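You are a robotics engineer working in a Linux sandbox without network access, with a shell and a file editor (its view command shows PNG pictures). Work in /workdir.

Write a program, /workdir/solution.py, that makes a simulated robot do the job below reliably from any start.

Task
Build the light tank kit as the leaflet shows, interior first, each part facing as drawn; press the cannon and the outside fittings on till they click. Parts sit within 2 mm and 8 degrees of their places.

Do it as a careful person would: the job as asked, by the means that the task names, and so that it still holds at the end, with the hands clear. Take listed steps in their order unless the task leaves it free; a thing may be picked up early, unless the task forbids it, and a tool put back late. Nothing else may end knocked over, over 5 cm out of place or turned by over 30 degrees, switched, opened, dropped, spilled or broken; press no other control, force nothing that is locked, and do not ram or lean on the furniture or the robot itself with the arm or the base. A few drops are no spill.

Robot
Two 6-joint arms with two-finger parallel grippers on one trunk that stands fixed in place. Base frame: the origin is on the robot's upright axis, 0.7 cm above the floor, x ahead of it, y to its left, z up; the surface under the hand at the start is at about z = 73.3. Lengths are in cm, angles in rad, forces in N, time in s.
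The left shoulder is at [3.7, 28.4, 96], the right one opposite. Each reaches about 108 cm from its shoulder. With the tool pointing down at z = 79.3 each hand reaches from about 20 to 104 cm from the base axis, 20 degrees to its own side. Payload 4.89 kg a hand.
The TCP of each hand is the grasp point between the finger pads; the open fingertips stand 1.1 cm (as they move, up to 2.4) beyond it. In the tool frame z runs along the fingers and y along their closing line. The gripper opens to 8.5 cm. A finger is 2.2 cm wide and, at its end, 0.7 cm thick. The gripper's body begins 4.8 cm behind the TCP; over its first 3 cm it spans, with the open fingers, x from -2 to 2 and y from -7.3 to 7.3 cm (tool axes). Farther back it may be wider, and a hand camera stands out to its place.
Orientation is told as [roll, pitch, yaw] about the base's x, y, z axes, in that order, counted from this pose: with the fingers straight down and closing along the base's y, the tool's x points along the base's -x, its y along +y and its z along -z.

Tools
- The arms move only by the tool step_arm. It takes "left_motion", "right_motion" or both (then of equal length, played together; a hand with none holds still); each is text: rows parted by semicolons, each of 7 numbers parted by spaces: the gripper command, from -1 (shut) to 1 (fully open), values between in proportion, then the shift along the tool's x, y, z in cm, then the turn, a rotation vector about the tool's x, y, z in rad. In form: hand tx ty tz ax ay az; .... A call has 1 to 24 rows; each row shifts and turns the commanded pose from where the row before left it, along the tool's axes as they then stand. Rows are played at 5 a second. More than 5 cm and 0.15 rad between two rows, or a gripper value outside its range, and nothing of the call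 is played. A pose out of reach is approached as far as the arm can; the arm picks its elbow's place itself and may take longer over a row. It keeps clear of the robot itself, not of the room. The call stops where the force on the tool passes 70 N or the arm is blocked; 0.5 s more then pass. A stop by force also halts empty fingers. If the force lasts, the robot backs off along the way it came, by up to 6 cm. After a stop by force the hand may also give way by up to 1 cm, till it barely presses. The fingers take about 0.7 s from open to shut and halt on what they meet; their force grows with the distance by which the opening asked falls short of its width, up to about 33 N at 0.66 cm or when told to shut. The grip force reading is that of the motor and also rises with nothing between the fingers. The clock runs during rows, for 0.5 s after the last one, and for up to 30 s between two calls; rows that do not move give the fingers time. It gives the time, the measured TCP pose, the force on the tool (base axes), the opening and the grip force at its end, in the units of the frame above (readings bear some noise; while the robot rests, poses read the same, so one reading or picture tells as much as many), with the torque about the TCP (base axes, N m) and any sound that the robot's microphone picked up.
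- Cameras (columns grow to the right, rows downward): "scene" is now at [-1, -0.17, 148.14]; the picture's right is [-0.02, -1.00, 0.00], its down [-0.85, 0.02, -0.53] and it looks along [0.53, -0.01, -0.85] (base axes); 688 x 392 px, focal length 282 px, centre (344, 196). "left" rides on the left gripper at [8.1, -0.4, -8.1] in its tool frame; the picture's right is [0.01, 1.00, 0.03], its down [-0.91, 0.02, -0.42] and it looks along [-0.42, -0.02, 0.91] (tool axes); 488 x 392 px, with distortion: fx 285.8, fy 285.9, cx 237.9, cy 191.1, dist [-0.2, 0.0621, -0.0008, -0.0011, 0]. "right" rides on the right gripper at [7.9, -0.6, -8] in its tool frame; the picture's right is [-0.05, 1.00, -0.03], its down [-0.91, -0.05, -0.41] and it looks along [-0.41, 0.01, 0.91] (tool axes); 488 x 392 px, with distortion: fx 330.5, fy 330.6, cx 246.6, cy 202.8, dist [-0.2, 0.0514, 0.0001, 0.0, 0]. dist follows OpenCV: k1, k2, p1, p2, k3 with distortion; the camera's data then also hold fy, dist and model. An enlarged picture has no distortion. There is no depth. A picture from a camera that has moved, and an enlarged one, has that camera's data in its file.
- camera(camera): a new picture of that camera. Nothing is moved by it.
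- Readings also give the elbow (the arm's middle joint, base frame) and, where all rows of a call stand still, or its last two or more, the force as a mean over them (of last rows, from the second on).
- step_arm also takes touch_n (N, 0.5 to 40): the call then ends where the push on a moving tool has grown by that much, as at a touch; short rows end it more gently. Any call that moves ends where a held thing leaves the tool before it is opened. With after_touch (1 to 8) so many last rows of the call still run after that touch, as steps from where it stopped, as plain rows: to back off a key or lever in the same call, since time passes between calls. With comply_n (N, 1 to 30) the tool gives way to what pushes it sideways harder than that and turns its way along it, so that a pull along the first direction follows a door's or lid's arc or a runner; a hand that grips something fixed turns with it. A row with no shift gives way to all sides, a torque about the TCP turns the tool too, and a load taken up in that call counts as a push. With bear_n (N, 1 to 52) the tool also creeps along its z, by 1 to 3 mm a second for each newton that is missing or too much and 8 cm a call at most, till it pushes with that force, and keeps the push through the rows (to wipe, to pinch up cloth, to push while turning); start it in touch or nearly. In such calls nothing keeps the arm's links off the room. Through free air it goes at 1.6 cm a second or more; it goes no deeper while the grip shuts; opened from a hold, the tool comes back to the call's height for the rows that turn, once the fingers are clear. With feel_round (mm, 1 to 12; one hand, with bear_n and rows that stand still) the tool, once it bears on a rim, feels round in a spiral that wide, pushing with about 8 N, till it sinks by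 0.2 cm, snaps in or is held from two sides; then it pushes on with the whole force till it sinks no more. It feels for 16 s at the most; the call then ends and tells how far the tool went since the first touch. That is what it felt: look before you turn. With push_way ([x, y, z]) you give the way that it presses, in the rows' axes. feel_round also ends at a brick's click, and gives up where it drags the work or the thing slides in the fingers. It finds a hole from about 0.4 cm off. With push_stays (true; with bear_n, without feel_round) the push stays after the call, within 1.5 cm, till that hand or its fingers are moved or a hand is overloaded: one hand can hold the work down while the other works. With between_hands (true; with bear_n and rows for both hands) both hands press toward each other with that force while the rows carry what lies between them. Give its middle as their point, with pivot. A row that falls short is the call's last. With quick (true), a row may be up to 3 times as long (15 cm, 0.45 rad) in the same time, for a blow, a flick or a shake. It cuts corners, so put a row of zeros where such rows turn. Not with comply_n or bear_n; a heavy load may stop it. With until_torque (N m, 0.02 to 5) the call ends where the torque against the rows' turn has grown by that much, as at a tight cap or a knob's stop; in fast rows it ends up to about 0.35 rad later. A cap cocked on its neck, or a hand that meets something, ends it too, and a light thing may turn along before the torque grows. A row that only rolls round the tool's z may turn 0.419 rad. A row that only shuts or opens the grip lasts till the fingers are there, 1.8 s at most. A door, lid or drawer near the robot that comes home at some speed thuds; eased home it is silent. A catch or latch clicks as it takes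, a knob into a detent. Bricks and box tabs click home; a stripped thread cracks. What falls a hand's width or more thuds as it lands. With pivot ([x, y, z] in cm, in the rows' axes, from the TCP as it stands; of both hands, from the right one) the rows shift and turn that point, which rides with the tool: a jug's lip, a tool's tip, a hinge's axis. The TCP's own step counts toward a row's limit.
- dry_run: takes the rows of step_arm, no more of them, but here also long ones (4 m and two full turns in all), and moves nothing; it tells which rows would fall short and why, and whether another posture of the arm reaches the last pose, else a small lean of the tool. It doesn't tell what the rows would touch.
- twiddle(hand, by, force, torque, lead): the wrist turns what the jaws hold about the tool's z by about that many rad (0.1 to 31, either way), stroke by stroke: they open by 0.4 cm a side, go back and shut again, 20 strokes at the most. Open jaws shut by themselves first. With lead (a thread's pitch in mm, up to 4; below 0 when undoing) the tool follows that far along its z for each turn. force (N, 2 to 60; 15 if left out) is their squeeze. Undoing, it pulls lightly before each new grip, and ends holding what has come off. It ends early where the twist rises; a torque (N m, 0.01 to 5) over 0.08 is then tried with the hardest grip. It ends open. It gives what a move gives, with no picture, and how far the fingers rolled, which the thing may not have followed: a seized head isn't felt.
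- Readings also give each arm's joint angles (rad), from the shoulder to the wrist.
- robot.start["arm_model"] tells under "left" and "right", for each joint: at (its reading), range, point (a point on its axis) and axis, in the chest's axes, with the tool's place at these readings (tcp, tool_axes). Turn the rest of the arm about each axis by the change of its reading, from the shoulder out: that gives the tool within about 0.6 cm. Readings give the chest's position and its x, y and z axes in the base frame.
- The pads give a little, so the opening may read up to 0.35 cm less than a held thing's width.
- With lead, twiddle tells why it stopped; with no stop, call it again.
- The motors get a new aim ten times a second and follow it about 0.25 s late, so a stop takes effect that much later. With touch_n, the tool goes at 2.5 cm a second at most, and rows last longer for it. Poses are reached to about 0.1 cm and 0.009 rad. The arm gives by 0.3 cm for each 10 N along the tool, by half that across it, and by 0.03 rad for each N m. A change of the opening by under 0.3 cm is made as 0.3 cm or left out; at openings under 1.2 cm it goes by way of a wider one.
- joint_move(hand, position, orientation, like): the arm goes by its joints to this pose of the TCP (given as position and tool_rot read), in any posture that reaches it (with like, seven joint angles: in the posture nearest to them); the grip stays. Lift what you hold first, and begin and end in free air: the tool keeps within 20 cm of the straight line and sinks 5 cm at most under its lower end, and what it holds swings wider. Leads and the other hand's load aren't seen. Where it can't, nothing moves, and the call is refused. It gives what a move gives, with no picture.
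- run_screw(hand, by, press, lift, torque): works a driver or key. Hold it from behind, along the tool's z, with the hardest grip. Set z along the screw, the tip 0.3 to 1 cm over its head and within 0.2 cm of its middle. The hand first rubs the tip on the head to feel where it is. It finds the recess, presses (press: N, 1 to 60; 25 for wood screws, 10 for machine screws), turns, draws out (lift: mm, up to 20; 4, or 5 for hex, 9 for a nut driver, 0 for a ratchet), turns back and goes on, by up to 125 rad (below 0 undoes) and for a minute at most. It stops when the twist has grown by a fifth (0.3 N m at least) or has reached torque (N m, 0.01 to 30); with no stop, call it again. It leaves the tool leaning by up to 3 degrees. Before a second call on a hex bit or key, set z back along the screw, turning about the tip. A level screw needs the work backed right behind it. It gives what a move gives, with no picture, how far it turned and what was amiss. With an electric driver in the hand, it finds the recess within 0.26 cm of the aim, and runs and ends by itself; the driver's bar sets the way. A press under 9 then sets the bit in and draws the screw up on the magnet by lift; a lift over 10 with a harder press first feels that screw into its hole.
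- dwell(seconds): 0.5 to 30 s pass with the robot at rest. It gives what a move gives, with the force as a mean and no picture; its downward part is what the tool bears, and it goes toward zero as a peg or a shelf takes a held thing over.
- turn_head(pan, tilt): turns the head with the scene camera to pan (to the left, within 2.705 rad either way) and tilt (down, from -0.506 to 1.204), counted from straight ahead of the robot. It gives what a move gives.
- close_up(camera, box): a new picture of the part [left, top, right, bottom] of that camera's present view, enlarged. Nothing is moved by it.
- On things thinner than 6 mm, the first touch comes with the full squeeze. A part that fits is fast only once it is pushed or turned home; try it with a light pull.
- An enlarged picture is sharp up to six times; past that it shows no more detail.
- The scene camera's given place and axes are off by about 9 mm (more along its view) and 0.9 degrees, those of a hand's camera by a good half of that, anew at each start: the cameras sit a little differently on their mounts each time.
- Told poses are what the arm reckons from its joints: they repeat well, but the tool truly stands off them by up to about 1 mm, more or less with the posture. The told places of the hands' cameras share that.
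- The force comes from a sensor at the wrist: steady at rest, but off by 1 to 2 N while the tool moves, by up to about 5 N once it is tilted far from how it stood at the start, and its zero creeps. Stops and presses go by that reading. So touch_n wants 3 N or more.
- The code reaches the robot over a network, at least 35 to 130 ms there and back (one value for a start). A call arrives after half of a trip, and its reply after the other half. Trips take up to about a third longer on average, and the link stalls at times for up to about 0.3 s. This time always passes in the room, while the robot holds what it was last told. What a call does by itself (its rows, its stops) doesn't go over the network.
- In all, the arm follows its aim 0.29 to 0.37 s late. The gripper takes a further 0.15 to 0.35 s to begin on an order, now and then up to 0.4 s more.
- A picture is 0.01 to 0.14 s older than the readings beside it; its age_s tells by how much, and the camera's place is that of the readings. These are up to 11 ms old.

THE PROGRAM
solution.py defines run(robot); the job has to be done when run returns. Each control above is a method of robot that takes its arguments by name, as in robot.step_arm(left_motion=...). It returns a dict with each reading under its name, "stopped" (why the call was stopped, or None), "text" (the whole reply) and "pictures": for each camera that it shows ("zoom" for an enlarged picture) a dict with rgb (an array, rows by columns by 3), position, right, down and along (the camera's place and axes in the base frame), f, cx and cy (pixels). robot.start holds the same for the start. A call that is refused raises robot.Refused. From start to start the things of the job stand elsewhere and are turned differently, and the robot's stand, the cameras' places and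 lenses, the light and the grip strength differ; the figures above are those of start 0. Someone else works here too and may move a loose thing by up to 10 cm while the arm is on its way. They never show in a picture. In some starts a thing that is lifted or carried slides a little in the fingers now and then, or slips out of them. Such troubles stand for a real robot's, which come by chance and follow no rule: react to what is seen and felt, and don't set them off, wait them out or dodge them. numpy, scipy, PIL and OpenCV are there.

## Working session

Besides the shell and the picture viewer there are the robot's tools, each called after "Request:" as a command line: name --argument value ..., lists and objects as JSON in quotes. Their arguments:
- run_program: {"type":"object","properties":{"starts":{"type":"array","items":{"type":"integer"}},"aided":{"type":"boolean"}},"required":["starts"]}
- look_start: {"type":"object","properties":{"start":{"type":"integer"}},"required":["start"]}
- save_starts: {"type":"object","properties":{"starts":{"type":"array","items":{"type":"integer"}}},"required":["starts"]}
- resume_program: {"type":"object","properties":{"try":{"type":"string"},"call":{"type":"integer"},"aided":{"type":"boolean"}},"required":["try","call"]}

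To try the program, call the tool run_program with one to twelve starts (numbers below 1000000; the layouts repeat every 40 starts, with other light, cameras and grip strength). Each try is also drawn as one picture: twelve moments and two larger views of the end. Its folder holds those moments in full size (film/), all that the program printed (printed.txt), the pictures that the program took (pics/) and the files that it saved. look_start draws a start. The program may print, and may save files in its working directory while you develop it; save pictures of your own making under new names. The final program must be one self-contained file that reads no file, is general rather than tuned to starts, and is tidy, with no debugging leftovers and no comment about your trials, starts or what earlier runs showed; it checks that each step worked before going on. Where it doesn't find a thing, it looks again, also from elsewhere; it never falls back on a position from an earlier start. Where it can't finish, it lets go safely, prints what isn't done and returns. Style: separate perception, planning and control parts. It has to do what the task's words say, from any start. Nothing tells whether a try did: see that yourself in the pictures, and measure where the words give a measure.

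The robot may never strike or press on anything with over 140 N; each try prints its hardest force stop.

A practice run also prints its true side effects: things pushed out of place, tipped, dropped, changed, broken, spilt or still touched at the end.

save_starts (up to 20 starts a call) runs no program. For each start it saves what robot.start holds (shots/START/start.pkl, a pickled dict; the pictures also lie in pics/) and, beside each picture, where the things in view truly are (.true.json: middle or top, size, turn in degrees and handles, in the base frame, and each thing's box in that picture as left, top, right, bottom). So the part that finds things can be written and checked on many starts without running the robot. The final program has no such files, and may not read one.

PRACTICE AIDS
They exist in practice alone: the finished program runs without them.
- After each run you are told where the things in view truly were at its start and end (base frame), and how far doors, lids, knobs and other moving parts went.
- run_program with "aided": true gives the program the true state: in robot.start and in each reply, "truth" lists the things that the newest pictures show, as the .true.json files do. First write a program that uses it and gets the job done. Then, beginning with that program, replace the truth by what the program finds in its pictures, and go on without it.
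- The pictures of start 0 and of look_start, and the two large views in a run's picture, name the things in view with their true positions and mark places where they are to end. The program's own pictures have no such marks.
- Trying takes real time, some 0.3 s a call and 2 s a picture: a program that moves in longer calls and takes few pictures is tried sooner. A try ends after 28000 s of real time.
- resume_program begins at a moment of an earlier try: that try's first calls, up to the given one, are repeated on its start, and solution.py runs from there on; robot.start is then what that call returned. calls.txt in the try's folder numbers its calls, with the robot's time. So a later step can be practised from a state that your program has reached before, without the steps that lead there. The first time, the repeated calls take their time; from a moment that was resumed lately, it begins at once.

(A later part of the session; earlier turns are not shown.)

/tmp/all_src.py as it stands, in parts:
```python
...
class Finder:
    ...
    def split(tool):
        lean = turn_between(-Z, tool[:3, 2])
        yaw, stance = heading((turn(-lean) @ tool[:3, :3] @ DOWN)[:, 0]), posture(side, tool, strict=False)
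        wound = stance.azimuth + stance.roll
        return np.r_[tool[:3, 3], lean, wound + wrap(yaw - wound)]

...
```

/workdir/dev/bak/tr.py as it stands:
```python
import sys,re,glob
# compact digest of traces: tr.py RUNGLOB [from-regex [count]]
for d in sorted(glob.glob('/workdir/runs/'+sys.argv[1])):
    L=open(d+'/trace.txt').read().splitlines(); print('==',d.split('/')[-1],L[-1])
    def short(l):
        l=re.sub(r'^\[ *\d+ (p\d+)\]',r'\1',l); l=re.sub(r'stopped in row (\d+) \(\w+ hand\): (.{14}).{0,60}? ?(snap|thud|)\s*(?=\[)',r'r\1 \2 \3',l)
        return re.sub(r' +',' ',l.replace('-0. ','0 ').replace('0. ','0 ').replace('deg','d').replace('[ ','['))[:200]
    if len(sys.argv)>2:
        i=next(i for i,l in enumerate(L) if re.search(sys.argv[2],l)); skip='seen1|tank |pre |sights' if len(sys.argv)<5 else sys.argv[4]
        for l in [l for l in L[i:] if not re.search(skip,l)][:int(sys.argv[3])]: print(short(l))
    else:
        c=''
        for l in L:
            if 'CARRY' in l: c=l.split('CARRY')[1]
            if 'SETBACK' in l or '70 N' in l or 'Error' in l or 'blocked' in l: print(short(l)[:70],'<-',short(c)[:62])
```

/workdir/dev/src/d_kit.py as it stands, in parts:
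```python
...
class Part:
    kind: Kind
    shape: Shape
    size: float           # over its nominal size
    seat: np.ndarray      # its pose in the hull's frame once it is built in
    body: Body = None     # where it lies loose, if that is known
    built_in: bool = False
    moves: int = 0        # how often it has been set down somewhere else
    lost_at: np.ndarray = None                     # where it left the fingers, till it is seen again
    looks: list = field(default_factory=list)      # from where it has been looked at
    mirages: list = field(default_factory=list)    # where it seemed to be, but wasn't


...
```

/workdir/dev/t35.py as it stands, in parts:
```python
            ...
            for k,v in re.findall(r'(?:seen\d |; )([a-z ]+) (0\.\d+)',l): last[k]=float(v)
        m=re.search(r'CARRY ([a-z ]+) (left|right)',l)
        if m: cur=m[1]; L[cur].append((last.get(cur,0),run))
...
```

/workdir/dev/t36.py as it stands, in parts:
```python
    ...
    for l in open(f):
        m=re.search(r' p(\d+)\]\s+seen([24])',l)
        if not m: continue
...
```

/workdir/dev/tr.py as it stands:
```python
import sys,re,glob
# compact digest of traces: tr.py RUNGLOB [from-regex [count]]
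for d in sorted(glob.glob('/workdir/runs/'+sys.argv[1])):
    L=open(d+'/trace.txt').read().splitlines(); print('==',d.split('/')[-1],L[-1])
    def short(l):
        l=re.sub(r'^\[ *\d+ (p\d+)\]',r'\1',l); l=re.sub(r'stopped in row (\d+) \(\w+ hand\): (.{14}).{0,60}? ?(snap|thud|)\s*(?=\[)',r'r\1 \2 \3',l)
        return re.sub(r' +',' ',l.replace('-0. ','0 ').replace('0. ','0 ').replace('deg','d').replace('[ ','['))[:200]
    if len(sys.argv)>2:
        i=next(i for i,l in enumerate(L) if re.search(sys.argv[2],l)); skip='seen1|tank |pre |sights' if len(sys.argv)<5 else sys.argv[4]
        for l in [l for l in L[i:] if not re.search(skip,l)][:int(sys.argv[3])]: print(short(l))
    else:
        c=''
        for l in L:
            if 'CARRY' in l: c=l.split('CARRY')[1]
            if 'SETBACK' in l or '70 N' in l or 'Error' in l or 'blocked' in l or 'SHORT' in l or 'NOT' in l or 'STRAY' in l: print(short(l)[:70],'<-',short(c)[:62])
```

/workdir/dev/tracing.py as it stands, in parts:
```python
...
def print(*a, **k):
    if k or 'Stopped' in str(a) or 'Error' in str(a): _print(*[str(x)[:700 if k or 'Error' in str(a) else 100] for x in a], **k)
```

Request:
run_program --starts '[25,36,13,14,15,16,18,19,20]' --aided true

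```text
start 25: the program ran to its end; ended at 1267 s after 568 calls; force stops 0; side effects: none; picture: runs/020_start25/film.png
truly, at the start (base frame, cm): tank lower hull middle [72.8, 4.3, 77.5], turned -89.0 degrees; model gearbox middle [78.6, 30.4, 76.7], turned -150.0 degrees; model seat middle [55.0, 5.7, 76.9], turned 81.0 degrees; shell bin middle [84.3, -19.7, 76.8], turned 37.0 degrees; model engine middle [87.4, -40.5, 75.9], turned -131.0 degrees; model radiator middle [78.2, 39.1, 76.8], turned -54.0 degrees; model fuel cell middle [56.1, -16.7, 76.7], turned 52.0 degrees; tank nose deck middle [63.5, -21.5, 76.2], turned -5.0 degrees; tank turret deck middle [71.9, -43.6, 75.4], turned -88.0 degrees; tank grille deck middle [70.2, 24.3, 75.9], turned 71.0 degrees; tank exhaust deck middle [69.8, 33.8, 76.3], turned 99.0 degrees; tank turret middle [72.3, -25.2, 76.7], turned -40.0 degrees; model cannon middle [61.1, 21.1, 75.9], turned -77.0 degrees; tank cupola middle [54.5, 27.2, 75.8], turned -110.0 degrees; model searchlight middle [61.3, -37.6, 74.8], turned 16.0 degrees; round tank hatch middle [79.0, 19.4, 75.7], turned -175.0 degrees
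truly, at the end (base frame, cm): tank lower hull middle [72.7, 4.3, 77.5], turned -89.0 degrees; model gearbox middle [73.0, -4.3, 78.3], turned 91.0 degrees; model seat middle [72.9, -1.0, 78.5], turned -89.0 degrees; shell bin middle [72.8, 3.0, 78.4], turned 92.0 degrees; model engine middle [72.6, 8.4, 78.4], turned 91.0 degrees; model radiator middle [72.6, 12.0, 78.4], turned -88.0 degrees; model fuel cell middle [72.5, 14.0, 78.3], turned 92.0 degrees; tank nose deck middle [72.9, -3.9, 80.7], turned -89.0 degrees; tank turret deck middle [72.8, 2.1, 80.7], turned -88.0 degrees; tank grille deck middle [72.6, 7.8, 80.4], turned -89.0 degrees; tank exhaust deck middle [72.6, 13.2, 80.8], turned -89.0 degrees; tank turret middle [72.8, 1.1, 83.0], turned -88.0 degrees; model cannon middle [73.0, -5.8, 82.8], turned -88.0 degrees; tank cupola middle [73.6, 3.3, 84.8], turned -89.0 degrees; model searchlight middle [71.1, 0.8, 85.1], turned -88.0 degrees; round tank hatch middle [75.9, -4.3, 82.0], turned -126.0 degrees

start 36: the program ran to its end; ended at 1318 s after 577 calls; force stops 0; side effects: none; picture: runs/020_start36/film.png
truly, at the start (base frame, cm): tank lower hull middle [71.0, -1.9, 78.3], turned -99.0 degrees; model gearbox middle [78.4, 30.1, 77.5], turned 100.0 degrees; model seat middle [50.8, 4.4, 76.8], turned -105.0 degrees; shell bin middle [57.4, -31.8, 77.6], turned -107.0 degrees; model engine middle [77.5, -21.3, 77.5], turned -166.0 degrees; model radiator middle [77.7, 35.2, 77.5], turned -170.0 degrees; model fuel cell middle [57.8, -7.0, 77.5], turned 100.0 degrees; tank nose deck middle [68.6, 31.7, 76.9], turned 79.0 degrees; tank turret deck middle [78.5, -46.2, 76.1], turned -132.0 degrees; tank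 grille deck middle [83.4, -30.5, 76.6], turned 167.0 degrees; tank exhaust deck middle [68.6, 20.6, 77.0], turned 84.0 degrees; tank turret middle [60.4, -45.8, 76.6], turned -126.0 degrees; model cannon middle [58.9, 23.2, 76.6], turned 77.0 degrees; tank cupola middle [71.1, -23.2, 76.5], turned 35.0 degrees; model searchlight middle [53.8, 18.8, 76.4], turned -99.0 degrees; round tank hatch middle [81.7, 26.7, 76.3], turned 178.0 degrees
truly, at the end (base frame, cm): tank lower hull middle [71.0, -1.9, 78.3], turned -99.0 degrees; model gearbox middle [69.6, -10.7, 79.2], turned 81.0 degrees; model engine middle [71.7, 2.3, 79.2], turned -99.0 degrees; model radiator middle [72.3, 6.1, 79.2], turned 81.0 degrees; tank nose deck middle [69.6, -10.3, 81.6], turned -99.0 degrees; tank turret deck middle [70.7, -4.1, 81.6], turned -99.0 degrees; tank grille deck middle [71.6, 1.8, 81.3], turned -99.0 degrees; tank exhaust deck middle [72.5, 7.4, 81.7], turned -99.0 degrees; tank turret middle [70.5, -5.2, 84.0], turned -100.0 degrees; model cannon middle [69.2, -12.3, 83.8], turned -100.0 degrees; tank cupola middle [71.8, -3.1, 86.0], turned 81.0 degrees; model searchlight middle [68.7, -5.1, 86.2], turned -101.0 degrees; round tank hatch middle [72.6, -11.3, 82.9], turned 154.0 degrees; model locker middle [76.7, -5.1, 81.2], turned 81.0 degrees; model fuel drum middle [66.3, 7.8, 81.7], turned 81.0 degrees; model locker middle [64.6, -3.1, 81.2], turned -99.0 degrees

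start 13: the program ran to its end; ended at 1296 s after 572 calls; force stops 0; side effects: none; picture: runs/020_start13/film.png
truly, at the start (base frame, cm): tank lower hull middle [75.6, 1.6, 77.7], turned -90.0 degrees; model gearbox middle [82.9, 29.8, 76.9], turned 137.0 degrees; model seat middle [54.1, 31.1, 76.6], turned 49.0 degrees; shell bin middle [88.9, -32.2, 77.0], turned -155.0 degrees; model engine middle [86.5, -21.3, 76.9], turned 137.0 degrees; model radiator middle [65.3, 5.3, 76.9], turned -174.0 degrees; model fuel cell middle [79.5, 37.2, 76.9], turned 75.0 degrees; tank nose deck middle [79.9, -37.5, 76.1], turned 84.0 degrees; tank turret deck middle [61.9, -26.9, 76.3], turned 64.0 degrees; tank grille deck middle [71.6, 33.9, 76.0], turned -100.0 degrees; tank exhaust deck middle [72.1, 23.8, 76.4], turned -86.0 degrees; tank turret middle [74.5, -20.5, 76.8], turned -174.0 degrees; model cannon middle [63.0, 23.4, 76.0], turned 91.0 degrees; tank cupola middle [55.7, 18.7, 75.7], turned -179.0 degrees; model searchlight middle [71.7, -43.7, 75.3], turned -178.0 degrees; round tank hatch middle [76.0, 18.2, 75.8], turned -54.0 degrees
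truly, at the end (base frame, cm): tank lower hull middle [75.6, 1.6, 77.7], turned -90.0 degrees; model gearbox middle [75.5, -7.1, 78.5], turned 90.0 degrees; model seat middle [75.5, -3.8, 78.7], turned -90.0 degrees; shell bin middle [75.6, 0.3, 78.6], turned -91.0 degrees; model engine middle [75.6, 5.8, 78.6], turned -90.0 degrees; model radiator middle [75.6, 9.5, 78.6], turned 90.0 degrees; model fuel cell middle [75.6, 11.7, 78.5], turned -91.0 degrees; tank nose deck middle [75.5, -6.7, 80.9], turned -90.0 degrees; tank turret deck middle [75.6, -0.6, 80.9], turned -91.0 degrees; tank grille deck middle [75.6, 5.3, 80.6], turned -90.0 degrees; tank exhaust deck middle [75.7, 10.8, 81.0], turned -90.0 degrees; tank turret middle [75.5, -1.6, 83.3], turned -92.0 degrees; model cannon middle [75.2, -8.7, 83.1], turned -92.0 degrees; tank cupola middle [76.6, 0.6, 85.2], turned 178.0 degrees; model searchlight middle [73.8, -1.8, 85.5], turned -92.0 degrees; round tank hatch middle [78.6, -7.3, 82.2], turned -39.0 degrees

start 14: the program ran to its end; ended at 1169 s after 548 calls; force stops 0; side effects: none; picture: runs/020_start14/film.png
truly, at the start (base frame, cm): tank lower hull middle [77.5, -1.6, 78.0], turned -82.0 degrees; model gearbox middle [83.7, 25.4, 77.2], turned -24.0 degrees; model seat middle [84.7, 39.1, 76.5], turned 120.0 degrees; shell bin middle [72.6, -48.2, 76.5], turned -47.0 degrees; model engine middle [86.3, -25.9, 77.3], turned 35.0 degrees; model radiator middle [84.1, 33.8, 77.3], turned 152.0 degrees; model fuel cell middle [64.6, -5.5, 77.2], turned 16.0 degrees; tank nose deck middle [75.9, -32.9, 76.7], turned -107.0 degrees; tank turret deck middle [76.0, -24.5, 76.7], turned 87.0 degrees; tank grille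 deck middle [74.2, 20.3, 76.4], turned 91.0 degrees; tank exhaust deck middle [74.0, 29.7, 76.8], turned 100.0 degrees; tank turret middle [61.8, -36.5, 77.2], turned -83.0 degrees; model cannon middle [65.8, 20.8, 76.4], turned -93.0 degrees; tank cupola middle [60.7, 32.5, 76.3], turned 151.0 degrees; model searchlight middle [87.1, 14.7, 76.2], turned 109.0 degrees; round tank hatch middle [87.2, -34.1, 76.2], turned 41.0 degrees
truly, at the end (base frame, cm): tank lower hull middle [77.3, -1.6, 78.0], turned -81.0 degrees; model gearbox middle [78.6, -9.8, 78.8], turned -81.0 degrees; model seat middle [78.1, -6.7, 79.0], turned -81.0 degrees; model engine middle [76.7, 2.3, 78.9], turned 99.0 degrees; model radiator middle [76.1, 5.8, 78.9], turned 99.0 degrees; model fuel cell middle [75.9, 7.8, 78.8], turned 99.0 degrees; tank nose deck middle [78.6, -9.4, 81.1], turned -81.0 degrees; tank turret deck middle [77.7, -3.7, 81.1], turned -81.0 degrees; tank grille deck middle [76.8, 1.8, 80.8], turned -81.0 degrees; tank exhaust deck middle [75.9, 7.1, 81.2], turned -81.0 degrees; tank turret middle [77.8, -4.7, 83.3], turned -81.0 degrees; model cannon middle [78.9, -11.3, 83.2], turned -81.0 degrees; tank cupola middle [78.4, -2.5, 85.2], turned 144.0 degrees; model searchlight middle [76.2, -5.2, 85.4], turned -81.0 degrees; model locker middle [83.3, -2.8, 80.7], turned -81.0 degrees; model fuel drum middle [70.4, 5.6, 81.2], turned 98.0 degrees

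start 15: the program ran to its end; ended at 2672 s after 1773 calls; force stops 0; side effects: none; picture: runs/020_start15/film.png
truly, at the start (base frame, cm): tank lower hull middle [48.1, -0.1, 76.6], turned -157.0 degrees; model gearbox middle [58.5, 30.4, 75.7], turned 59.0 degrees; model seat middle [32.1, 37.2, 75.9], turned -174.0 degrees; shell bin middle [38.2, -23.7, 75.9], turned 179.0 degrees; model engine middle [63.4, -28.0, 75.8], turned -24.0 degrees; model radiator middle [58.6, 36.9, 75.8], turned -95.0 degrees; model fuel cell middle [32.0, -14.1, 74.9], turned -166.0 degrees; tank nose deck middle [49.0, 33.8, 75.2], turned -77.0 degrees; tank turret deck middle [48.8, 24.6, 75.2], turned 81.0 degrees; tank grille deck middle [47.7, -32.4, 74.9], turned -33.0 degrees; tank exhaust deck middle [49.5, -19.8, 75.3], turned 41.0 degrees; tank turret middle [39.3, -42.4, 74.8], turned -85.0 degrees; model cannon middle [39.4, 20.9, 74.9], turned 122.0 degrees; tank cupola middle [31.1, 17.7, 73.9], turned -165.0 degrees; model searchlight middle [60.6, -36.7, 74.2], turned 81.0 degrees; round tank hatch middle [45.8, 18.1, 74.6], turned -10.0 degrees
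truly, at the end (base frame, cm): tank lower hull middle [49.0, -0.3, 76.6], turned -156.0 degrees; model gearbox middle [40.9, -4.0, 77.4], turned 25.0 degrees; model radiator middle [56.3, 2.9, 77.5], turned -155.0 degrees; tank nose deck middle [41.3, -3.8, 79.9], turned -156.0 degrees; tank turret deck middle [46.9, -1.2, 79.9], turned -156.0 degrees; tank grille deck middle [52.4, 1.1, 79.5], turned -156.0 degrees; tank exhaust deck middle [57.5, 3.5, 79.9], turned -156.0 degrees; tank turret middle [45.9, -1.7, 82.2], turned -158.0 degrees; model cannon middle [39.3, -4.3, 82.1], turned -158.0 degrees; tank cupola middle [48.3, -1.7, 84.2], turned 157.0 degrees; model searchlight middle [45.0, 0.0, 84.4], turned -158.0 degrees; round tank hatch middle [43.0, 11.3, 74.6], turned -17.0 degrees; model locker middle [57.0, 23.9, 74.8], turned 99.0 degrees; model fuel drum middle [39.6, -15.1, 74.9], turned 142.0 degrees; model locker middle [56.7, -38.2, 73.9], turned -100.0 degrees; model fuel drum middle [32.3, -7.4, 74.0], turned -88.0 degrees
Stopped: the hatch could not be built in. Parts not built in: hatch, crate, crate, drum, drum.

start 16: the program ran to its end; ended at 1049 s after 486 calls; force stops 0; side effects: none; picture: runs/020_start16/film.png
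truly, at the start (base frame, cm): tank lower hull middle [45.9, -0.7, 77.3], turned 21.0 degrees; model gearbox middle [51.5, 28.7, 76.4], turned 97.0 degrees; model seat middle [31.3, 29.0, 76.6], turned 7.0 degrees; shell bin middle [42.1, -42.0, 75.7], turned -58.0 degrees; model engine middle [35.5, -33.3, 76.5], turned -173.0 degrees; model radiator middle [53.2, 32.6, 76.5], turned 72.0 degrees; model fuel cell middle [59.5, -35.8, 76.4], turned 60.0 degrees; tank nose deck middle [53.8, -44.3, 75.1], turned 76.0 degrees; tank turret deck middle [46.3, -21.3, 75.9], turned -73.0 degrees; tank grille deck middle [40.8, 29.4, 75.6], turned -87.0 degrees; tank exhaust deck middle [42.3, 19.2, 76.0], turned -94.0 degrees; tank turret middle [34.9, -22.6, 76.4], turned 68.0 degrees; model cannon middle [33.3, 21.4, 75.6], turned 78.0 degrees; tank cupola middle [52.8, 14.4, 75.5], turned 110.0 degrees; model searchlight middle [36.3, -40.9, 74.9], turned -88.0 degrees; round tank hatch middle [29.3, 40.2, 74.5], turned 48.0 degrees
truly, at the end (base frame, cm): tank lower hull middle [45.8, -0.6, 77.3], turned 21.0 degrees; model gearbox middle [54.0, 2.5, 78.1], turned -158.0 degrees; model radiator middle [38.4, -3.5, 78.2], turned 21.0 degrees; tank nose deck middle [53.6, 2.4, 80.5], turned 21.0 degrees; tank turret deck middle [47.9, 0.1, 80.5], turned 21.0 degrees; tank grille deck middle [42.4, -1.9, 80.2], turned 21.0 degrees; tank exhaust deck middle [37.2, -4.0, 80.6], turned 21.0 degrees; tank turret middle [48.8, 0.5, 82.9], turned 21.0 degrees; model cannon middle [55.4, 3.0, 82.7], turned 21.0 degrees; tank cupola middle [46.4, 0.6, 84.8], turned 111.0 degrees; model searchlight middle [49.7, -1.0, 85.1], turned 22.0 degrees; round tank hatch middle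 [53.0, 5.4, 81.8], turned 78.0 degrees; model locker middle [45.7, 5.8, 80.1], turned -159.0 degrees; model fuel drum middle [35.6, 1.9, 80.6], turned 21.0 degrees; model locker middle [50.0, -5.5, 80.1], turned -159.0 degrees; model fuel drum middle [39.9, -9.4, 80.6], turned -159.0 degrees

start 18: the program ran to its end; ended at 2716 s after 1630 calls; force stops 1, the hardest at 70 N; side effects: none; picture: runs/020_start18/film.png
truly, at the start (base frame, cm): tank lower hull middle [51.2, -0.2, 77.6], turned -93.0 degrees; model gearbox middle [59.4, 28.1, 76.9], turned 129.0 degrees; model seat middle [67.2, 23.2, 76.1], turned 3.0 degrees; shell bin middle [58.3, -31.8, 76.9], turned -21.0 degrees; model engine middle [59.1, -23.7, 76.9], turned 43.0 degrees; model radiator middle [39.6, -10.2, 76.9], turned -66.0 degrees; model fuel cell middle [59.6, 33.6, 76.9], turned 19.0 degrees; tank nose deck middle [42.9, -41.8, 76.1], turned 175.0 degrees; tank turret deck middle [49.3, -23.1, 76.4], turned 168.0 degrees; tank grille deck middle [50.8, 32.0, 76.1], turned 94.0 degrees; tank exhaust deck middle [50.9, 21.9, 76.5], turned -91.0 degrees; tank turret middle [35.9, -25.2, 76.8], turned 146.0 degrees; model cannon middle [42.2, 23.3, 76.1], turned 83.0 degrees; tank cupola middle [36.7, 21.6, 76.0], turned -120.0 degrees; model searchlight middle [31.8, -42.4, 75.0], turned -4.0 degrees; round tank hatch middle [61.3, 15.7, 75.9], turned -31.0 degrees
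truly, at the end (base frame, cm): tank lower hull middle [52.4, 0.7, 77.6], turned -91.0 degrees; model gearbox middle [52.2, -7.1, 78.3], turned 89.0 degrees; model seat middle [52.3, -4.1, 78.5], turned -92.0 degrees; model fuel cell middle [52.6, 9.7, 78.3], turned -91.0 degrees; tank nose deck middle [52.2, -6.7, 80.5], turned -91.0 degrees; tank turret deck middle [52.4, -1.2, 80.5], turned -92.0 degrees; tank grille deck middle [52.5, 4.0, 80.2], turned -92.0 degrees; tank exhaust deck middle [52.6, 9.0, 80.6], turned -91.0 degrees; tank turret middle [52.4, -2.2, 82.6], turned -92.0 degrees; model cannon middle [52.2, -8.5, 82.5], turned -92.0 degrees; tank cupola middle [53.3, -0.2, 84.3], turned -91.0 degrees; model searchlight middle [50.8, -2.3, 84.6], turned -93.0 degrees; round tank hatch middle [54.9, -7.2, 81.7], turned -53.0 degrees; model locker middle [57.8, -1.4, 80.1], turned 88.0 degrees; model fuel drum middle [60.0, 7.2, 76.1], turned 89.0 degrees; model locker middle [46.9, -1.1, 80.1], turned -92.0 degrees
Stopped: the drum could not be built in. Parts not built in: drum, drum.

start 19: the program ran to its end; ended at 1154 s after 526 calls; force stops 0; side effects: none; picture: runs/020_start19/film.png
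truly, at the start (base frame, cm): tank lower hull middle [63.0, 1.1, 77.5], turned -82.0 degrees; model gearbox middle [73.5, 26.5, 76.7], turned -27.0 degrees; model seat middle [52.8, 3.0, 76.8], turned 93.0 degrees; shell bin middle [72.0, -26.9, 76.8], turned 163.0 degrees; model engine middle [62.2, -47.9, 75.9], turned -90.0 degrees; model radiator middle [70.4, 32.4, 76.7], turned -48.0 degrees; model fuel cell middle [46.2, 7.8, 76.7], turned 58.0 degrees; tank nose deck middle [60.1, -32.8, 76.2], turned -8.0 degrees; tank turret deck middle [61.0, 30.3, 76.2], turned -82.0 degrees; tank grille deck middle [62.3, 21.5, 75.9], turned 103.0 degrees; tank exhaust deck middle [50.9, -25.0, 76.3], turned 5.0 degrees; tank turret middle [64.0, -23.0, 76.6], turned -20.0 degrees; model cannon middle [54.0, 22.2, 75.9], turned -85.0 degrees; tank cupola middle [49.9, 34.4, 75.8], turned 41.0 degrees; model searchlight middle [47.5, 29.5, 75.7], turned 73.0 degrees; round tank hatch middle [72.6, -35.4, 75.6], turned -90.0 degrees
truly, at the end (base frame, cm): tank lower hull middle [63.0, 1.1, 77.5], turned -82.0 degrees; model gearbox middle [64.1, -7.2, 78.3], turned -82.0 degrees; model engine middle [62.5, 5.1, 78.3], turned 98.0 degrees; model radiator middle [62.0, 8.7, 78.3], turned -82.0 degrees; model fuel cell middle [61.8, 10.6, 78.3], turned -82.0 degrees; tank nose deck middle [64.1, -6.8, 80.6], turned -83.0 degrees; tank turret deck middle [63.3, -1.0, 80.6], turned -82.0 degrees; tank grille deck middle [62.6, 4.6, 80.3], turned -83.0 degrees; tank exhaust deck middle [61.9, 9.9, 80.7], turned -82.0 degrees; tank turret middle [63.5, -2.0, 82.8], turned -82.0 degrees; model cannon middle [64.4, -8.7, 82.7], turned -83.0 degrees; tank cupola middle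 [64.1, 0.3, 84.7], turned 53.0 degrees; model searchlight middle [61.8, -2.4, 85.0], turned -84.0 degrees; round tank hatch middle [67.0, -6.9, 81.9], turned -81.0 degrees; model locker middle [69.1, -0.2, 80.2], turned -82.0 degrees; model fuel drum middle [56.2, 8.6, 80.7], turned 97.0 degrees

start 20: the program ran to its end; ended at 1410 s after 647 calls; force stops 0; side effects: none; picture: runs/020_start20/film.png
truly, at the start (base frame, cm): tank lower hull middle [44.4, -4.5, 76.6], turned -98.0 degrees; model gearbox middle [54.4, 21.1, 75.9], turned 86.0 degrees; model seat middle [24.7, -8.3, 75.1], turned -3.0 degrees; shell bin middle [45.4, -49.4, 75.5], turned 58.0 degrees; model engine middle [52.8, -31.7, 75.9], turned -177.0 degrees; model radiator middle [56.2, 29.3, 75.9], turned 1.0 degrees; model fuel cell middle [35.0, -9.3, 75.9], turned 169.0 degrees; tank nose deck middle [30.7, -52.4, 74.5], turned -89.0 degrees; tank turret deck middle [42.2, -30.2, 75.4], turned 34.0 degrees; tank grille deck middle [46.9, 16.2, 75.1], turned 90.0 degrees; tank exhaust deck middle [46.7, 23.6, 75.5], turned 84.0 degrees; tank turret middle [28.4, -29.1, 75.8], turned -64.0 degrees; model cannon middle [37.2, 15.4, 75.1], turned 64.0 degrees; tank cupola middle [60.3, 30.5, 75.0], turned 11.0 degrees; model searchlight middle [52.9, -52.0, 74.0], turned -151.0 degrees; round tank hatch middle [28.6, 1.6, 74.9], turned -173.0 degrees
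truly, at the end (base frame, cm): tank lower hull middle [44.4, -4.5, 76.6], turned -98.0 degrees; model gearbox middle [43.3, -12.5, 77.4], turned 82.0 degrees; model radiator middle [45.4, 2.8, 77.5], turned -98.0 degrees; tank nose deck middle [43.4, -12.1, 79.6], turned -98.0 degrees; tank turret deck middle [44.1, -6.5, 79.6], turned -98.0 degrees; tank grille deck middle [44.9, -1.1, 79.3], turned -98.0 degrees; tank exhaust deck middle [45.6, 4.0, 79.7], turned -98.0 degrees; tank turret middle [44.0, -7.5, 81.8], turned -98.0 degrees; model cannon middle [43.0, -13.9, 81.7], turned -99.0 degrees; tank cupola middle [45.2, -5.6, 83.6], turned -8.0 degrees; model searchlight middle [42.4, -7.5, 83.8], turned -100.0 degrees; round tank hatch middle [46.1, -13.0, 80.8], turned 133.0 degrees; model locker middle [49.7, -7.3, 79.3], turned -98.0 degrees; model fuel drum middle [40.0, 4.2, 79.7], turned 82.0 degrees; model locker middle [38.6, -5.7, 79.3], turned -98.0 degrees; model fuel drum middle [51.0, 2.7, 79.7], turned 82.0 degrees
```

```bash
cd /workdir/dev; python tr.py '020_start*' 'SETBACK|DRAG|STRAY|SHORT| NOT|NO CARRY' 9 | cut -c1-170
```

```text
== 020_start13 [1765 p192] END
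p38 STRAY seat 0.09 (array([106.6, 62.5, 76. ]), array([0.34, -0.92, -0.17]))
p49 seen2 | unseen ['seat']
p51 seen4 | unseen ['seat']
p51 STRAY seat 0.04 (array([106.1, -52.5, 76.3]), array([-0.14, 0.57, 0.81]))
p62 seen2 seat 0.71 [54.2 31.1 76.6] t17 | unseen []
p62 CARRY seat left c1.5 t17/0 Y z0.61 w2.72 f0.00 o1.1 SEAT
p63 held 2.72 [0 0 -0.01] [0 0 0.]d
p64 load 0.61 [0.01 0.01 0 ] [0 0 -0.1]d*
p65 load 0.57 [-0.08 -0.01 0 ] [0 0 0.]d*
== 020_start14 [1664 p162] ENDTraceback (most recent call last):
  File "/workdir/dev/tr.py", line 9, in <module>
    i=next(i for i,l in enumerate(L) if re.search(sys.argv[2],l)); skip='seen1|tank |pre |sights' if len(sys.argv)<5 else sys.argv[4]
StopIteration
```

```bash
cd /workdir/dev && cat tr.py; cat > ev.py <<'EOF'
# events digest: ev.py RUNGLOB
import re,glob,sys,itertools
for f in sorted(glob.glob(f'/workdir/runs/{sys.argv[1]}/trace.txt')):
    cur='';out=[];L=open(f).readlines()
    for l in L:
        p=re.search(r' p(\d+)\]',l); 
        if not p: continue
        m=re.search(r'CARRY ([a-z ]+) (left|right)',l)
        if m: cur=m[1]
        m=re.search(r'SETBACK (.*)|(DRAG .*?) t|(STRAY [a-z ]+ [\d.]+)|(SHORT)|(seated NOT)|(NO CARRY)|(70 N|blocked)|(pop)',l)
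        if m: out.append((cur+':'+next(g for g in m.groups() if g).replace('it has ','').replace('the fingers','f'),p[1]))
    G=[(k,list(g)) for k,g in itertools.groupby(out,key=lambda x:x[0])]
    print('==',f.split('/')[-2],L[-1].strip()[:18],'built',sum('BUILT' in l for l in L),'moves',sum(' MOVE ' in l for l in L),'|','; '.join(f'{k} p{g[0][1]}'+f' x{len(g)}'*(len(g)>1) for k,g in G)[:900])
EOF
python ev.py '020_*'
```

```text
import sys,re,glob
# compact digest of traces: tr.py RUNGLOB [from-regex [count]]
for d in sorted(glob.glob('/workdir/runs/'+sys.argv[1])):
    L=open(d+'/trace.txt').read().splitlines(); print('==',d.split('/')[-1],L[-1])
    def short(l):
        l=re.sub(r'^\[ *\d+ (p\d+)\]',r'\1',l); l=re.sub(r'stopped in row (\d+) \(\w+ hand\): (.{14}).{0,60}? ?(snap|thud|)\s*(?=\[)',r'r\1 \2 \3',l)
        return re.sub(r' +',' ',l.replace('-0. ','0 ').replace('0. ','0 ').replace('deg','d').replace('[ ','['))[:200]
    if len(sys.argv)>2:
        i=next(i for i,l in enumerate(L) if re.search(sys.argv[2],l)); skip='seen1|tank |pre |sights' if len(sys.argv)<5 else sys.argv[4]
        for l in [l for l in L[i:] if not re.search(skip,l)][:int(sys.argv[3])]: print(short(l))
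    else:
        c=''
        for l in L:
            if 'CARRY' in l: c=l.split('CARRY')[1]
            if 'SETBACK' in l or '70 N' in l or 'Error' in l or 'blocked' in l or 'SHORT' in l or 'NOT' in l or 'STRAY' in l: print(short(l)[:70],'<-',short(c)[:62])
== 020_start13 [1765 p192] END built 19 moves 6 | gearbox:STRAY seat 0.09 p38; gearbox:STRAY seat 0.04 p51
== 020_start14 [1664 p162] END built 19 moves 5 | 
== 020_start15 [6007 p398] END built 14 moves 0 | shell bin:turned in f p50; hatch:it does not go onto its pegs p145 x12; hatch:the hatch could not be built in p398
== 020_start16 [1405 p162] END built 19 moves 4 | hatch:seated NOT p123
== 020_start18 [6963 p245] END built 17 moves 7 | cupola:70 N p124; cupola:it does not go onto its pegs p126; drum:turned in f p173; drum:slipped from f p173; drum:turned in f p199; drum:slipped from f p199; drum:turned in f p222; drum:slipped from f p222 x2; drum:the drum could not be built in p245; drum:the right arm was stopped on its way p245
== 020_start19 [1548 p165] END built 19 moves 5 | 
== 020_start20 [1947 p213] END built 19 moves 7 | grille deck:slipped from f p85; searchlight:slipped from f p119 x2; crate:slipped from f p172
== 020_start25 [1747 p174] END built 19 moves 6 | nose deck:DRAG turret deck right p73
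== 020_start36 [1777 p184] END built 19 moves 4 | seat:f did not get hold of it p37; cannon:moved p111
```

```bash
cd /workdir/dev && python tr.py '020_start15' 'CARRY hatch' 42 | cut -c1-150; grep CARRY ../runs/020_start15/trace.txt | tail -12 | cut -c1-90; grep -h "TIPS\|CAL" ../runs/020_start15/trace.txt | cut -c1-100
```

```text
== 020_start15 [6007 p398] END
p137 CARRY hatch left c1.9 t0/0 X z0.31 w2.22 f0.00 o1.1 SEAT
p138 held 2.20 [0 0 0.02] [0 0 0.]d
p139 load 0.84 [-0.04 0.01 0 ] [0 0 0.]d*
p140 load 0.72 [-0.05 -0.01 0 ] [0 0 -0.]d*
p140 left r10 changed by as [41.02 -6.32 83.37] [1.2, 0.7, 0.6] 2.2
p140 left push [41.03 -6.33 83.35] [-0.1, 1.6, 7.4] 2.2
p140 left push [41.04 -6.32 83.35] [-1.0, 1.0, 13.8] 2.2
p140 left push [41.05 -6.31 83.34] [-2.0, 1.6, 18.7] 2.2
p140 left push [41.05 -6.31 83.34] [0.1, 1.7, 20.6] 2.2
p140 left push [41.07 -6.33 83.35] [-0.8, 2.9, 12.4] 2.2
p140 left bear3 [41.09 -6.33 83.34] [0.6, 1.2, 2.9] 2.2
p140 left push [41.09 -6.3 83.33] [-0.5, 0.4, 9.0] 2.2
p140 left push [41.09 -6.3 83.32] [-1.4, 1.1, 16.2] 2.2
p140 left push [41.09 -6.31 83.31] [-0.2, 2.2, 23.3] 2.2
p140 left push [41.09 -6.32 83.29] [-1.5, 3.7, 29.8] 2.2
p140 left push [41.11 -6.31 82.98] [-0.9, 0.4, 29.2] 2.2
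p140 left push [41.11 -6.33 82.9 ] [-1.7, 1.0, 34.5] 2.2
p140 left push [41.12 -6.33 82.89] [-2.9, 2.1, 42.1] 2.2
p140 left push [41.11 -6.34 82.89] [-1.8, 3.9, 48.8] 2.2
p140 left push [41.12 -6.33 82.89] [-2.1, 1.0, 50.6] 2.2
p140 left push [41.12 -6.34 82.88] [-3.1, 2.0, 55.4] 2.2
p140 left push [41.13 -6.34 82.89] [-3.4, 2.8, 29.2] 2.2
p140 left bear3 [41.14 -6.33 82.93] [1.3, 0.9, 3.1] 2.2
p140 left push [41.13 -6.34 82.89] [-0.8, -0.6, 9.6] 2.2
p140 left push [41.13 -6.34 82.89] [-2.2, 0.5, 16.6] 2.2
p140 left push [41.13 -6.34 82.89] [-0.3, 1.9, 23.5] 2.2
p140 left push [41.13 -6.34 82.88] [-2.2, 3.1, 30.5] 2.2
p140 left push [41.13 -6.34 82.88] [-3.0, 4.9, 37.4] 2.2
p140 left push [41.14 -6.34 82.88] [-4.3, 3.1, 44.3] 2.2
p140 left push [41.13 -6.34 82.88] [-3.2, 4.0, 50.5] 2.2
p140 left push [41.14 -6.34 82.87] [-3.1, 1.6, 52.6] 2.2
p140 left push [41.13 -6.34 82.87] [-1.1, 2.0, 54.6] 2.2
p140 left push [41.15 -6.35 82.88] [-3.9, 3.3, 28.3] 2.2
p140 left bear3 [41.11 -6.31 82.89] [-0.3, 1.8, 4.8] 2.2
p141 load 0.30 [-0.3 0.05 0 ] [0 0 0.]d*
p141 left r13 changed by as [40.93 -6.09 83.41] [1.5, 0.7, 0.0] 2.2
p141 left push [40.94 -6.08 83.4 ] [0.6, -0.4, 6.0] 2.2
p141 left push [40.95 -6.1 83.4 ] [-1.1, 3.6, 13.8] 2.2
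p141 left push [40.96 -6.1 83.4 ] [-1.7, 2.8, 18.1] 2.2
p141 left push [40.95 -6.1 83.4 ] [0.4, 2.8, 20.1] 2.2
p141 left push [40.96 -6.1 83.4 ] [-0.4, 0.9, 11.0] 2.2
p141 left bear3 [40.97 -6.1 83.41] [1.1, 1.5, 2.3] 2.2
[1078 p137] CARRY hatch left c1.9 t0/0 X z0.31 w2.22 f0.00 o1.1 SEAT
[2082 p160] CARRY hatch left c1.9 t0/0 X z0.31 w2.22 f0.00 o1.1 SEAT
[3036 p183] CARRY hatch left c1.9 t0/0 Y z0.31 w2.22 f0.00 o1.1 SEAT
[3312 p206] CARRY hatch left c1.9 t0/0 Y z0.31 w2.22 f0.00 o1.1 SEAT
[3594 p229] CARRY hatch left c1.9 t0/0 Y z0.31 w2.22 f0.00 o1.1 SEAT
[3885 p252] CARRY hatch left c1.9 t0/0 X z0.31 w2.22 f0.00 o1.1 SEAT
[4169 p275] CARRY hatch left c1.9 t0/0 X z0.31 w2.22 f0.00 o1.1 SEAT
[4453 p298] CARRY hatch left c1.9 t0/0 X z0.31 w2.22 f0.00 o1.1 SEAT
[4753 p321] CARRY hatch left c1.9 t0/0 X z0.31 w2.22 f0.00 o1.1 SEAT
[5042 p344] CARRY hatch left c1.9 t0/0 Y z0.31 w2.22 f0.00 o1.1 SEAT
[5353 p367] CARRY hatch left c1.9 t0/0 X z0.31 w2.22 f0.00 o1.1 SEAT
[5627 p390] CARRY hatch left c1.9 t0/0 Y z0.31 w2.22 f0.00 o1.1 SEAT
[  75 p18] CAL [48.35  0.   73.9 ] -157.16 size 1.0550 l0.82 l0.76 l0.80 l0.74 l0.79 l0.78 l0.76 r0.
[ 114 p21] TIPS [np.float64(0.044), np.float64(0.044)]
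```

```bash
cd /workdir/dev && python tr.py '020_start18' 'CARRY drum' 60 | cut -c1-150
```

```text
== 020_start18 [6963 p245] END
p162 CARRY drum right c4.0 t41/45 X z1.34 w3.35 f0.00 o1.1 MOVE [38.47 -3.83 76.32]
p163 held 3.36 [-0.02 0 0.08] [0 0 0.]d
p163 right r18 changed by as [38.47 -5.77 78.13] [-0.7, -0.5, -0.2] 3.36
p163 let go at [11.82 -18.04 -4.33] [0.8 -0.2 92.7]d 3.36
p165 seen2 drum 0.68 [38.5 -3.9 76.3] t0 | unseen []
p165 CARRY drum left c1.1 t0/0 X z0.67 w3.35 f0.00 o1.1 SEAT
p166 held 3.36 [-0.04 0 0.05] [0 0 0.]d
p167 load 0.82 [-0.01 -0.02 0 ] [0 -0.1 0 ]d*
p168 load 0.64 [0.02 -0.04 0 ] [0 0 0.]d*
p168 left r11 changed by as [57.89 7.06 82.45] [0.1, 0.7, 1.0] 3.36
p168 left push [57.92 7.05 82.44] [-0.4, 1.2, 7.3] 3.36
p168 left push [57.92 7.03 82.43] [0.2, 1.5, 13.9] 3.36
p168 left push [57.92 7.03 82.42] [-0.7, 0.1, 18.2] 3.36
p168 left push [57.92 7.04 82.42] [-1.4, 0.3, 20.7] 3.36
p168 left push [57.93 7.03 82.43] [-1.4, 1.6, 10.3] 3.36
p168 left bear3 [57.93 7.02 82.44] [-0.3, 0.9, 3.2] 3.36
p168 left push [57.93 7.02 82.44] [-1.3, 1.6, 7.4] 3.36
p168 left push [57.91 7. 82.4 ] [-0.2, 2.2, 14.0] 3.36
p168 left push [57.91 7.01 82.39] [-1.3, 0.4, 20.6] 3.36
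p168 left push [57.93 7.06 81.92] [1.2, 0.1, 15.4] 3.36
p168 left push [57.97 7.03 81.89] [-0.3, -0.3, 22.0] 3.32
p168 left push [58. 7.04 81.65] [-1.1, 0.3, 24.2] 3.32
p168 left push [58. 7.04 81.64] [-0.7, 0.5, 30.4] 3.32
p168 left push [58. 7.03 81.63] [-2.2, 1.5, 37.4] 3.32
p168 left push [58.01 7.03 81.63] [-3.8, 2.3, 44.3] 3.32
p168 left push [58.01 7.03 81.62] [-2.4, 3.0, 50.6] 3.32
p168 left push [58.01 7.03 81.62] [-3.0, 0.5, 52.4] 3.32
p168 left push [58.02 7.03 81.62] [-3.6, 0.7, 54.9] 3.32
p168 left push [58.03 7.02 81.63] [-3.1, 3.6, 29.3] 3.32
p168 left bear3 [58.04 7.02 81.66] [0.9, 0.1, 3.2] 3.32
p168 left push [58.04 7.06 81.65] [-1.6, 1.0, 11.9] 3.32
p168 left push [58.04 7.05 81.65] [0.0, 1.6, 16.0] 3.32
p168 left push [58.04 7.05 81.64] [-1.6, 2.6, 23.1] 3.32
p168 left push [58.04 7.05 81.64] [-2.9, 0.3, 29.5] 3.32
p168 left push [58.05 7.05 81.63] [-4.4, 1.5, 36.3] 3.32
p168 left push [58.05 7.05 81.63] [-3.6, 1.8, 42.8] 3.32
p168 left push [58.04 7.04 81.62] [-2.6, 2.6, 49.0] 3.32
p168 left push [58.05 7.04 81.62] [-3.3, 3.3, 53.7] 3.32
p168 left push [58.05 7.04 81.62] [-3.6, 0.6, 55.4] 3.32
p168 left push [58.05 7.05 81.62] [-3.3, 3.1, 30.1] 3.32
p168 left bear3 [58.02 7.06 81.64] [-0.1, 0.3, 5.3] 3.32
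p169 load 0.40 [-0.17 0.03 0 ] [0 0 0.]d*
p169 left r13 changed by as [57.82 7. 82.08] [1.3, 0.1, 1.3] 3.32
p169 left push [57.82 7.01 82.08] [-0.3, 1.6, 7.8] 3.32
p169 left push [57.83 7. 82.08] [-2.0, 2.4, 14.6] 3.32
p169 left push [57.82 7. 82.08] [-0.4, 2.6, 18.7] 3.32
p169 left push [57.82 7. 82.08] [-0.8, 2.4, 20.7] 3.32
p169 left push [57.83 7. 82.08] [1.9, 0.5, 9.1] 3.32
p169 left bear3 [57.77 7. 82.08] [1.0, 0.4, 3.5] 3.32
p169 left push [57.77 6.99 82.08] [-0.6, 1.4, 10.6] 3.32
p169 left push [57.78 6.99 82.07] [-2.0, 2.2, 16.9] 3.32
p169 left push [57.8 7.01 81.98] [-2.0, 2.6, 22.1] 3.32
p169 left push [57.81 7.02 81.75] [-0.9, 0.3, 21.8] 3.32
p169 left push [57.83 7.03 81.66] [-2.1, 0.9, 28.2] 3.32
p169 left push [57.83 7.02 81.66] [-4.0, 1.7, 34.3] 3.32
p169 left push [57.83 7.02 81.65] [-3.1, 2.7, 40.7] 3.32
p169 left push [57.83 7.02 81.65] [-4.4, 3.5, 47.4] 3.32
p169 left push [57.83 7.02 81.65] [-2.9, 1.0, 51.1] 3.32
p169 left push [57.84 7.01 81.65] [-3.2, 1.4, 53.4] 3.32
p169 left push [57.84 7.01 81.65] [-1.0, 1.5, 55.2] 3.32
```

```bash
cd /workdir/dev && python tr.py '020_start18' 'CARRY cupola' 200 | awk '/push/{n++; if (n%4) next} {print}' | head -56 | cut -c1-110; sed -n '/^def turret_solids/,/^def leaflet/p' src/c_shapes.py
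```

```text
== 020_start18 [6963 p245] END
p118 CARRY cupola left c1.8 t0/0 Y z0.38 w2.52 f0.00 o1.1 SEAT
p119 held 2.52 [-0.04 0 -0.03] [0 0 0.]d
p120 load 0.79 [-0.05 -0.04 0 ] [0 0 0.1]d*
p121 load 0.73 [-0.01 0.02 0 ] [0 0 -0.1]d*
p121 left r12 changed by as [52.07 -1.13 86.44] [0.8, -1.1, 1.3] 2.52
p121 left push [52.11 -1.18 86. ] [-1.1, 0.7, 14.4] 2.52
p121 left push [52.08 -1.21 85.89] [0.7, 0.9, 12.7] 2.52
p121 left bear3 [52.02 -1.21 85.91] [-0.3, 0.0, 3.5] 2.52
p121 left push [52.05 -1.23 85.9 ] [-2.1, 0.6, 27.9] 2.52
p121 left push [52.05 -1.24 85.88] [-1.9, 1.5, 53.4] 2.52
p121 left bear3 [52.08 -1.27 85.9 ] [-0.1, -0.1, 3.6] 2.52
p121 left push [52.08 -1.28 85.89] [-2.3, 1.7, 14.7] 2.52
p121 left push [52.09 -1.27 85.88] [-2.1, 2.9, 40.3] 2.52
p121 left push [52.12 -1.29 85.88] [-5.5, 4.2, 30.4] 2.52
p121 left bear3 [52.12 -1.29 85.89] [-0.1, 0.0, 3.4] 2.52
p122 load 0.22 [-0.06 0.01 0 ] [0 0 -0.]d*
p122 left r13 changed by as [51.96 -1.16 86.33] [0.7, -0.3, 1.2] 2.52
p122 left push [52. -1.2 85.89] [-2.1, -0.6, 15.6] 2.52
p122 left bear3 [52.02 -1.21 85.91] [0.5, 0.1, 2.8] 2.52
p122 left push [52.03 -1.22 85.9 ] [-1.3, 1.1, 9.0] 2.52
p122 left push [52.01 -1.22 85.88] [-4.0, 2.7, 35.5] 2.52
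p122 left push [52. -1.21 85.87] [-2.2, 2.4, 54.6] 2.52
p122 left bear3 [52.03 -1.24 85.92] [0.3, 0.9, 3.0] 2.52
p122 left push [52. -1.24 85.89] [-1.6, 0.7, 22.5] 2.52
p122 left push [52. -1.23 85.88] [-1.2, 1.3, 48.1] 2.52
p122 left bear3 [52.04 -1.26 85.91] [-0.3, 0.4, 3.3] 2.52
p123 load 0.31 [-0.04 0.01 0 ] [0 0 -0.]d*
p123 left r16 changed by as [51.91 -1.31 85.92] [0.2, 0.4, 1.5] 2.52
p123 left push [51.92 -1.33 85.9 ] [-1.1, 4.0, 7.4] 2.52
p123 left push [51.94 -1.34 85.9 ] [-1.6, 4.4, 10.2] 2.52
p123 left bear3 [51.95 -1.34 85.91] [-0.1, 3.8, 3.4] 2.52
p123 left push [51.95 -1.33 85.89] [-2.6, 2.0, 28.7] 2.52
p123 left push [51.96 -1.32 85.88] [-1.6, 2.0, 52.0] 2.52
p123 left bear3 [51.97 -1.36 85.93] [0.0, 3.7, 4.9] 2.52
p123 left push [51.97 -1.36 85.92] [-0.1, 2.7, 15.4] 2.52
p123 left push [51.99 -1.36 85.91] [-2.7, 3.6, 41.7] 2.52
p123 left push [52.02 -1.37 85.91] [-5.9, 4.6, 29.6] 2.52
p123 left bear3 [52.02 -1.37 85.93] [-0.8, 0.7, 4.6] 2.52
p124 load 0.30 [-0.03 -0.02 0 ] [0 0 0.1]d*
p124 left r12 changed by as [51.99 -1.11 86.33] [-0.1, -0.3, 1.5] 2.52
p124 left push [52.01 -1.11 85.92] [0.3, -0.6, 14.1] 2.52
p124 left bear3 [52.03 -1.12 85.91] [0.5, 0.4, 3.2] 2.52
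p124 left push [52.03 -1.13 85.91] [-0.4, 1.0, 7.7] 2.52
p124 left push [52.03 -1.12 85.89] [-3.3, 2.1, 33.9] 2.52
p124 left push [52.03 -1.13 85.88] [-1.8, 2.4, 52.7] 2.52
p124 left bear3 [51.96 -1.18 85.91] [1.0, -0.1, 3.3] 2.52
p124 left push [51.95 -1.13 85.89] [-0.1, -0.3, 7.4] 2.52
p124 left push [51.96 -1.14 85.88] [-2.9, 1.2, 33.9] 2.52
p124 left push [51.96 -1.14 85.87] [-1.0, 1.0, 52.5] 2.52
p124 left bear3 [51.98 -1.17 85.9 ] [-0.1, -0.4, 3.4] 2.52
p125 load 0.24 [-0.1 0.03 0 ] [0 0 -0.1]d*
p125 left r15 changed by as [52.07 -1.29 85.92] [-0.2, -0.6, 1.8] 2.52
p125 left push [52.07 -1.3 85.9 ] [-2.8, 1.3, 14.6] 2.52
p125 left bear3 [52.08 -1.3 85.92] [-0.2, -0.6, 1.3] 2.52
p125 left push [52.08 -1.31 85.91] [-1.2, 0.8, 7.3] 2.52
def turret_solids():
    corners = [(x, side * y) for side in SIDES
               for x, y in ((-3.26, 1.78), (-2.3, 2.76), (1.51, 2.76), (2.79, 1.59))]
    return [Solid('green', [(x, y, z) for x, y in corners for z in (0.72, 2.67)]),
            block('green', 2.3, 1.8, (0, 0.72)), block('green', (2.0, 5.19), 1.4, (0.03, 0.6)),
            peg(-1.2, 0.91, 2.7), peg(0.6, -1.69, 2.7), peg(1.7, -1.69, 2.7),
            *(peg(4.0, side * 0.65, 0.6) for side in SIDES), *holes(1.3, 0)]


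def cannon_solids():
    barrel = [rod('tan', 0.45, 1.15, 1.85, X), rod('green', 0.26, 1.85, 7.85, X),
              rod('iron', 0.31, 7.85, 8.45, X)]
    return [block('tan', 1.15, 1.3, (0, 1.8)), *(piece.at(z=1.12) for piece in barrel), *holes(0, 0.65)]


def cupola_solids():
    window = block('black', (1.3, 1.38), 0.24, (0.58, 0.92))
    return [lathe('green', [(1.35, 0), (1.35, 1.11), (1.05, 1.45), (0.5, 1.6)], facets=32), *holes(0, 0),
            *(window.moved(pose(turn(Z * k * np.pi / 4))) for k in range(8))]


def searchlight_solids():
    return [block('black', 1.1, 0.6, (0, 0.8)), *holes(0.55, 0),
            lathe('black', [(0.5, -0.9), (0.7, -0.5), (0.7, 0.92)], X).at(z=1.4),
            lathe('glass', [(0.6, 0.92), (0.3, 1.04)], X).at(z=1.4)]


def hatch_solids():
    return [lathe('tan', [(1.05, 0), (1.05, 0.91), (0.8, 1.2), (0.4, 1.3)], facets=36), *holes(0, 0)]


def crate_solids():
    return [block('tan', 2.23, 0.92, (0, 1.53)), *holes(1.3, 0),
            *(block('iron', 0.16, 0.98, (0.8, 1.57)).at(x=side * 1.2) for side in SIDES)]


def drum_solids():
    return [block('iron', 1.6, 0.8, (0, 0.8)), rod('orange', 0.85, -1.8, 1.8, X).at(z=1.6), *holes(0.9, 0)]


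def leaflet_solids():
```

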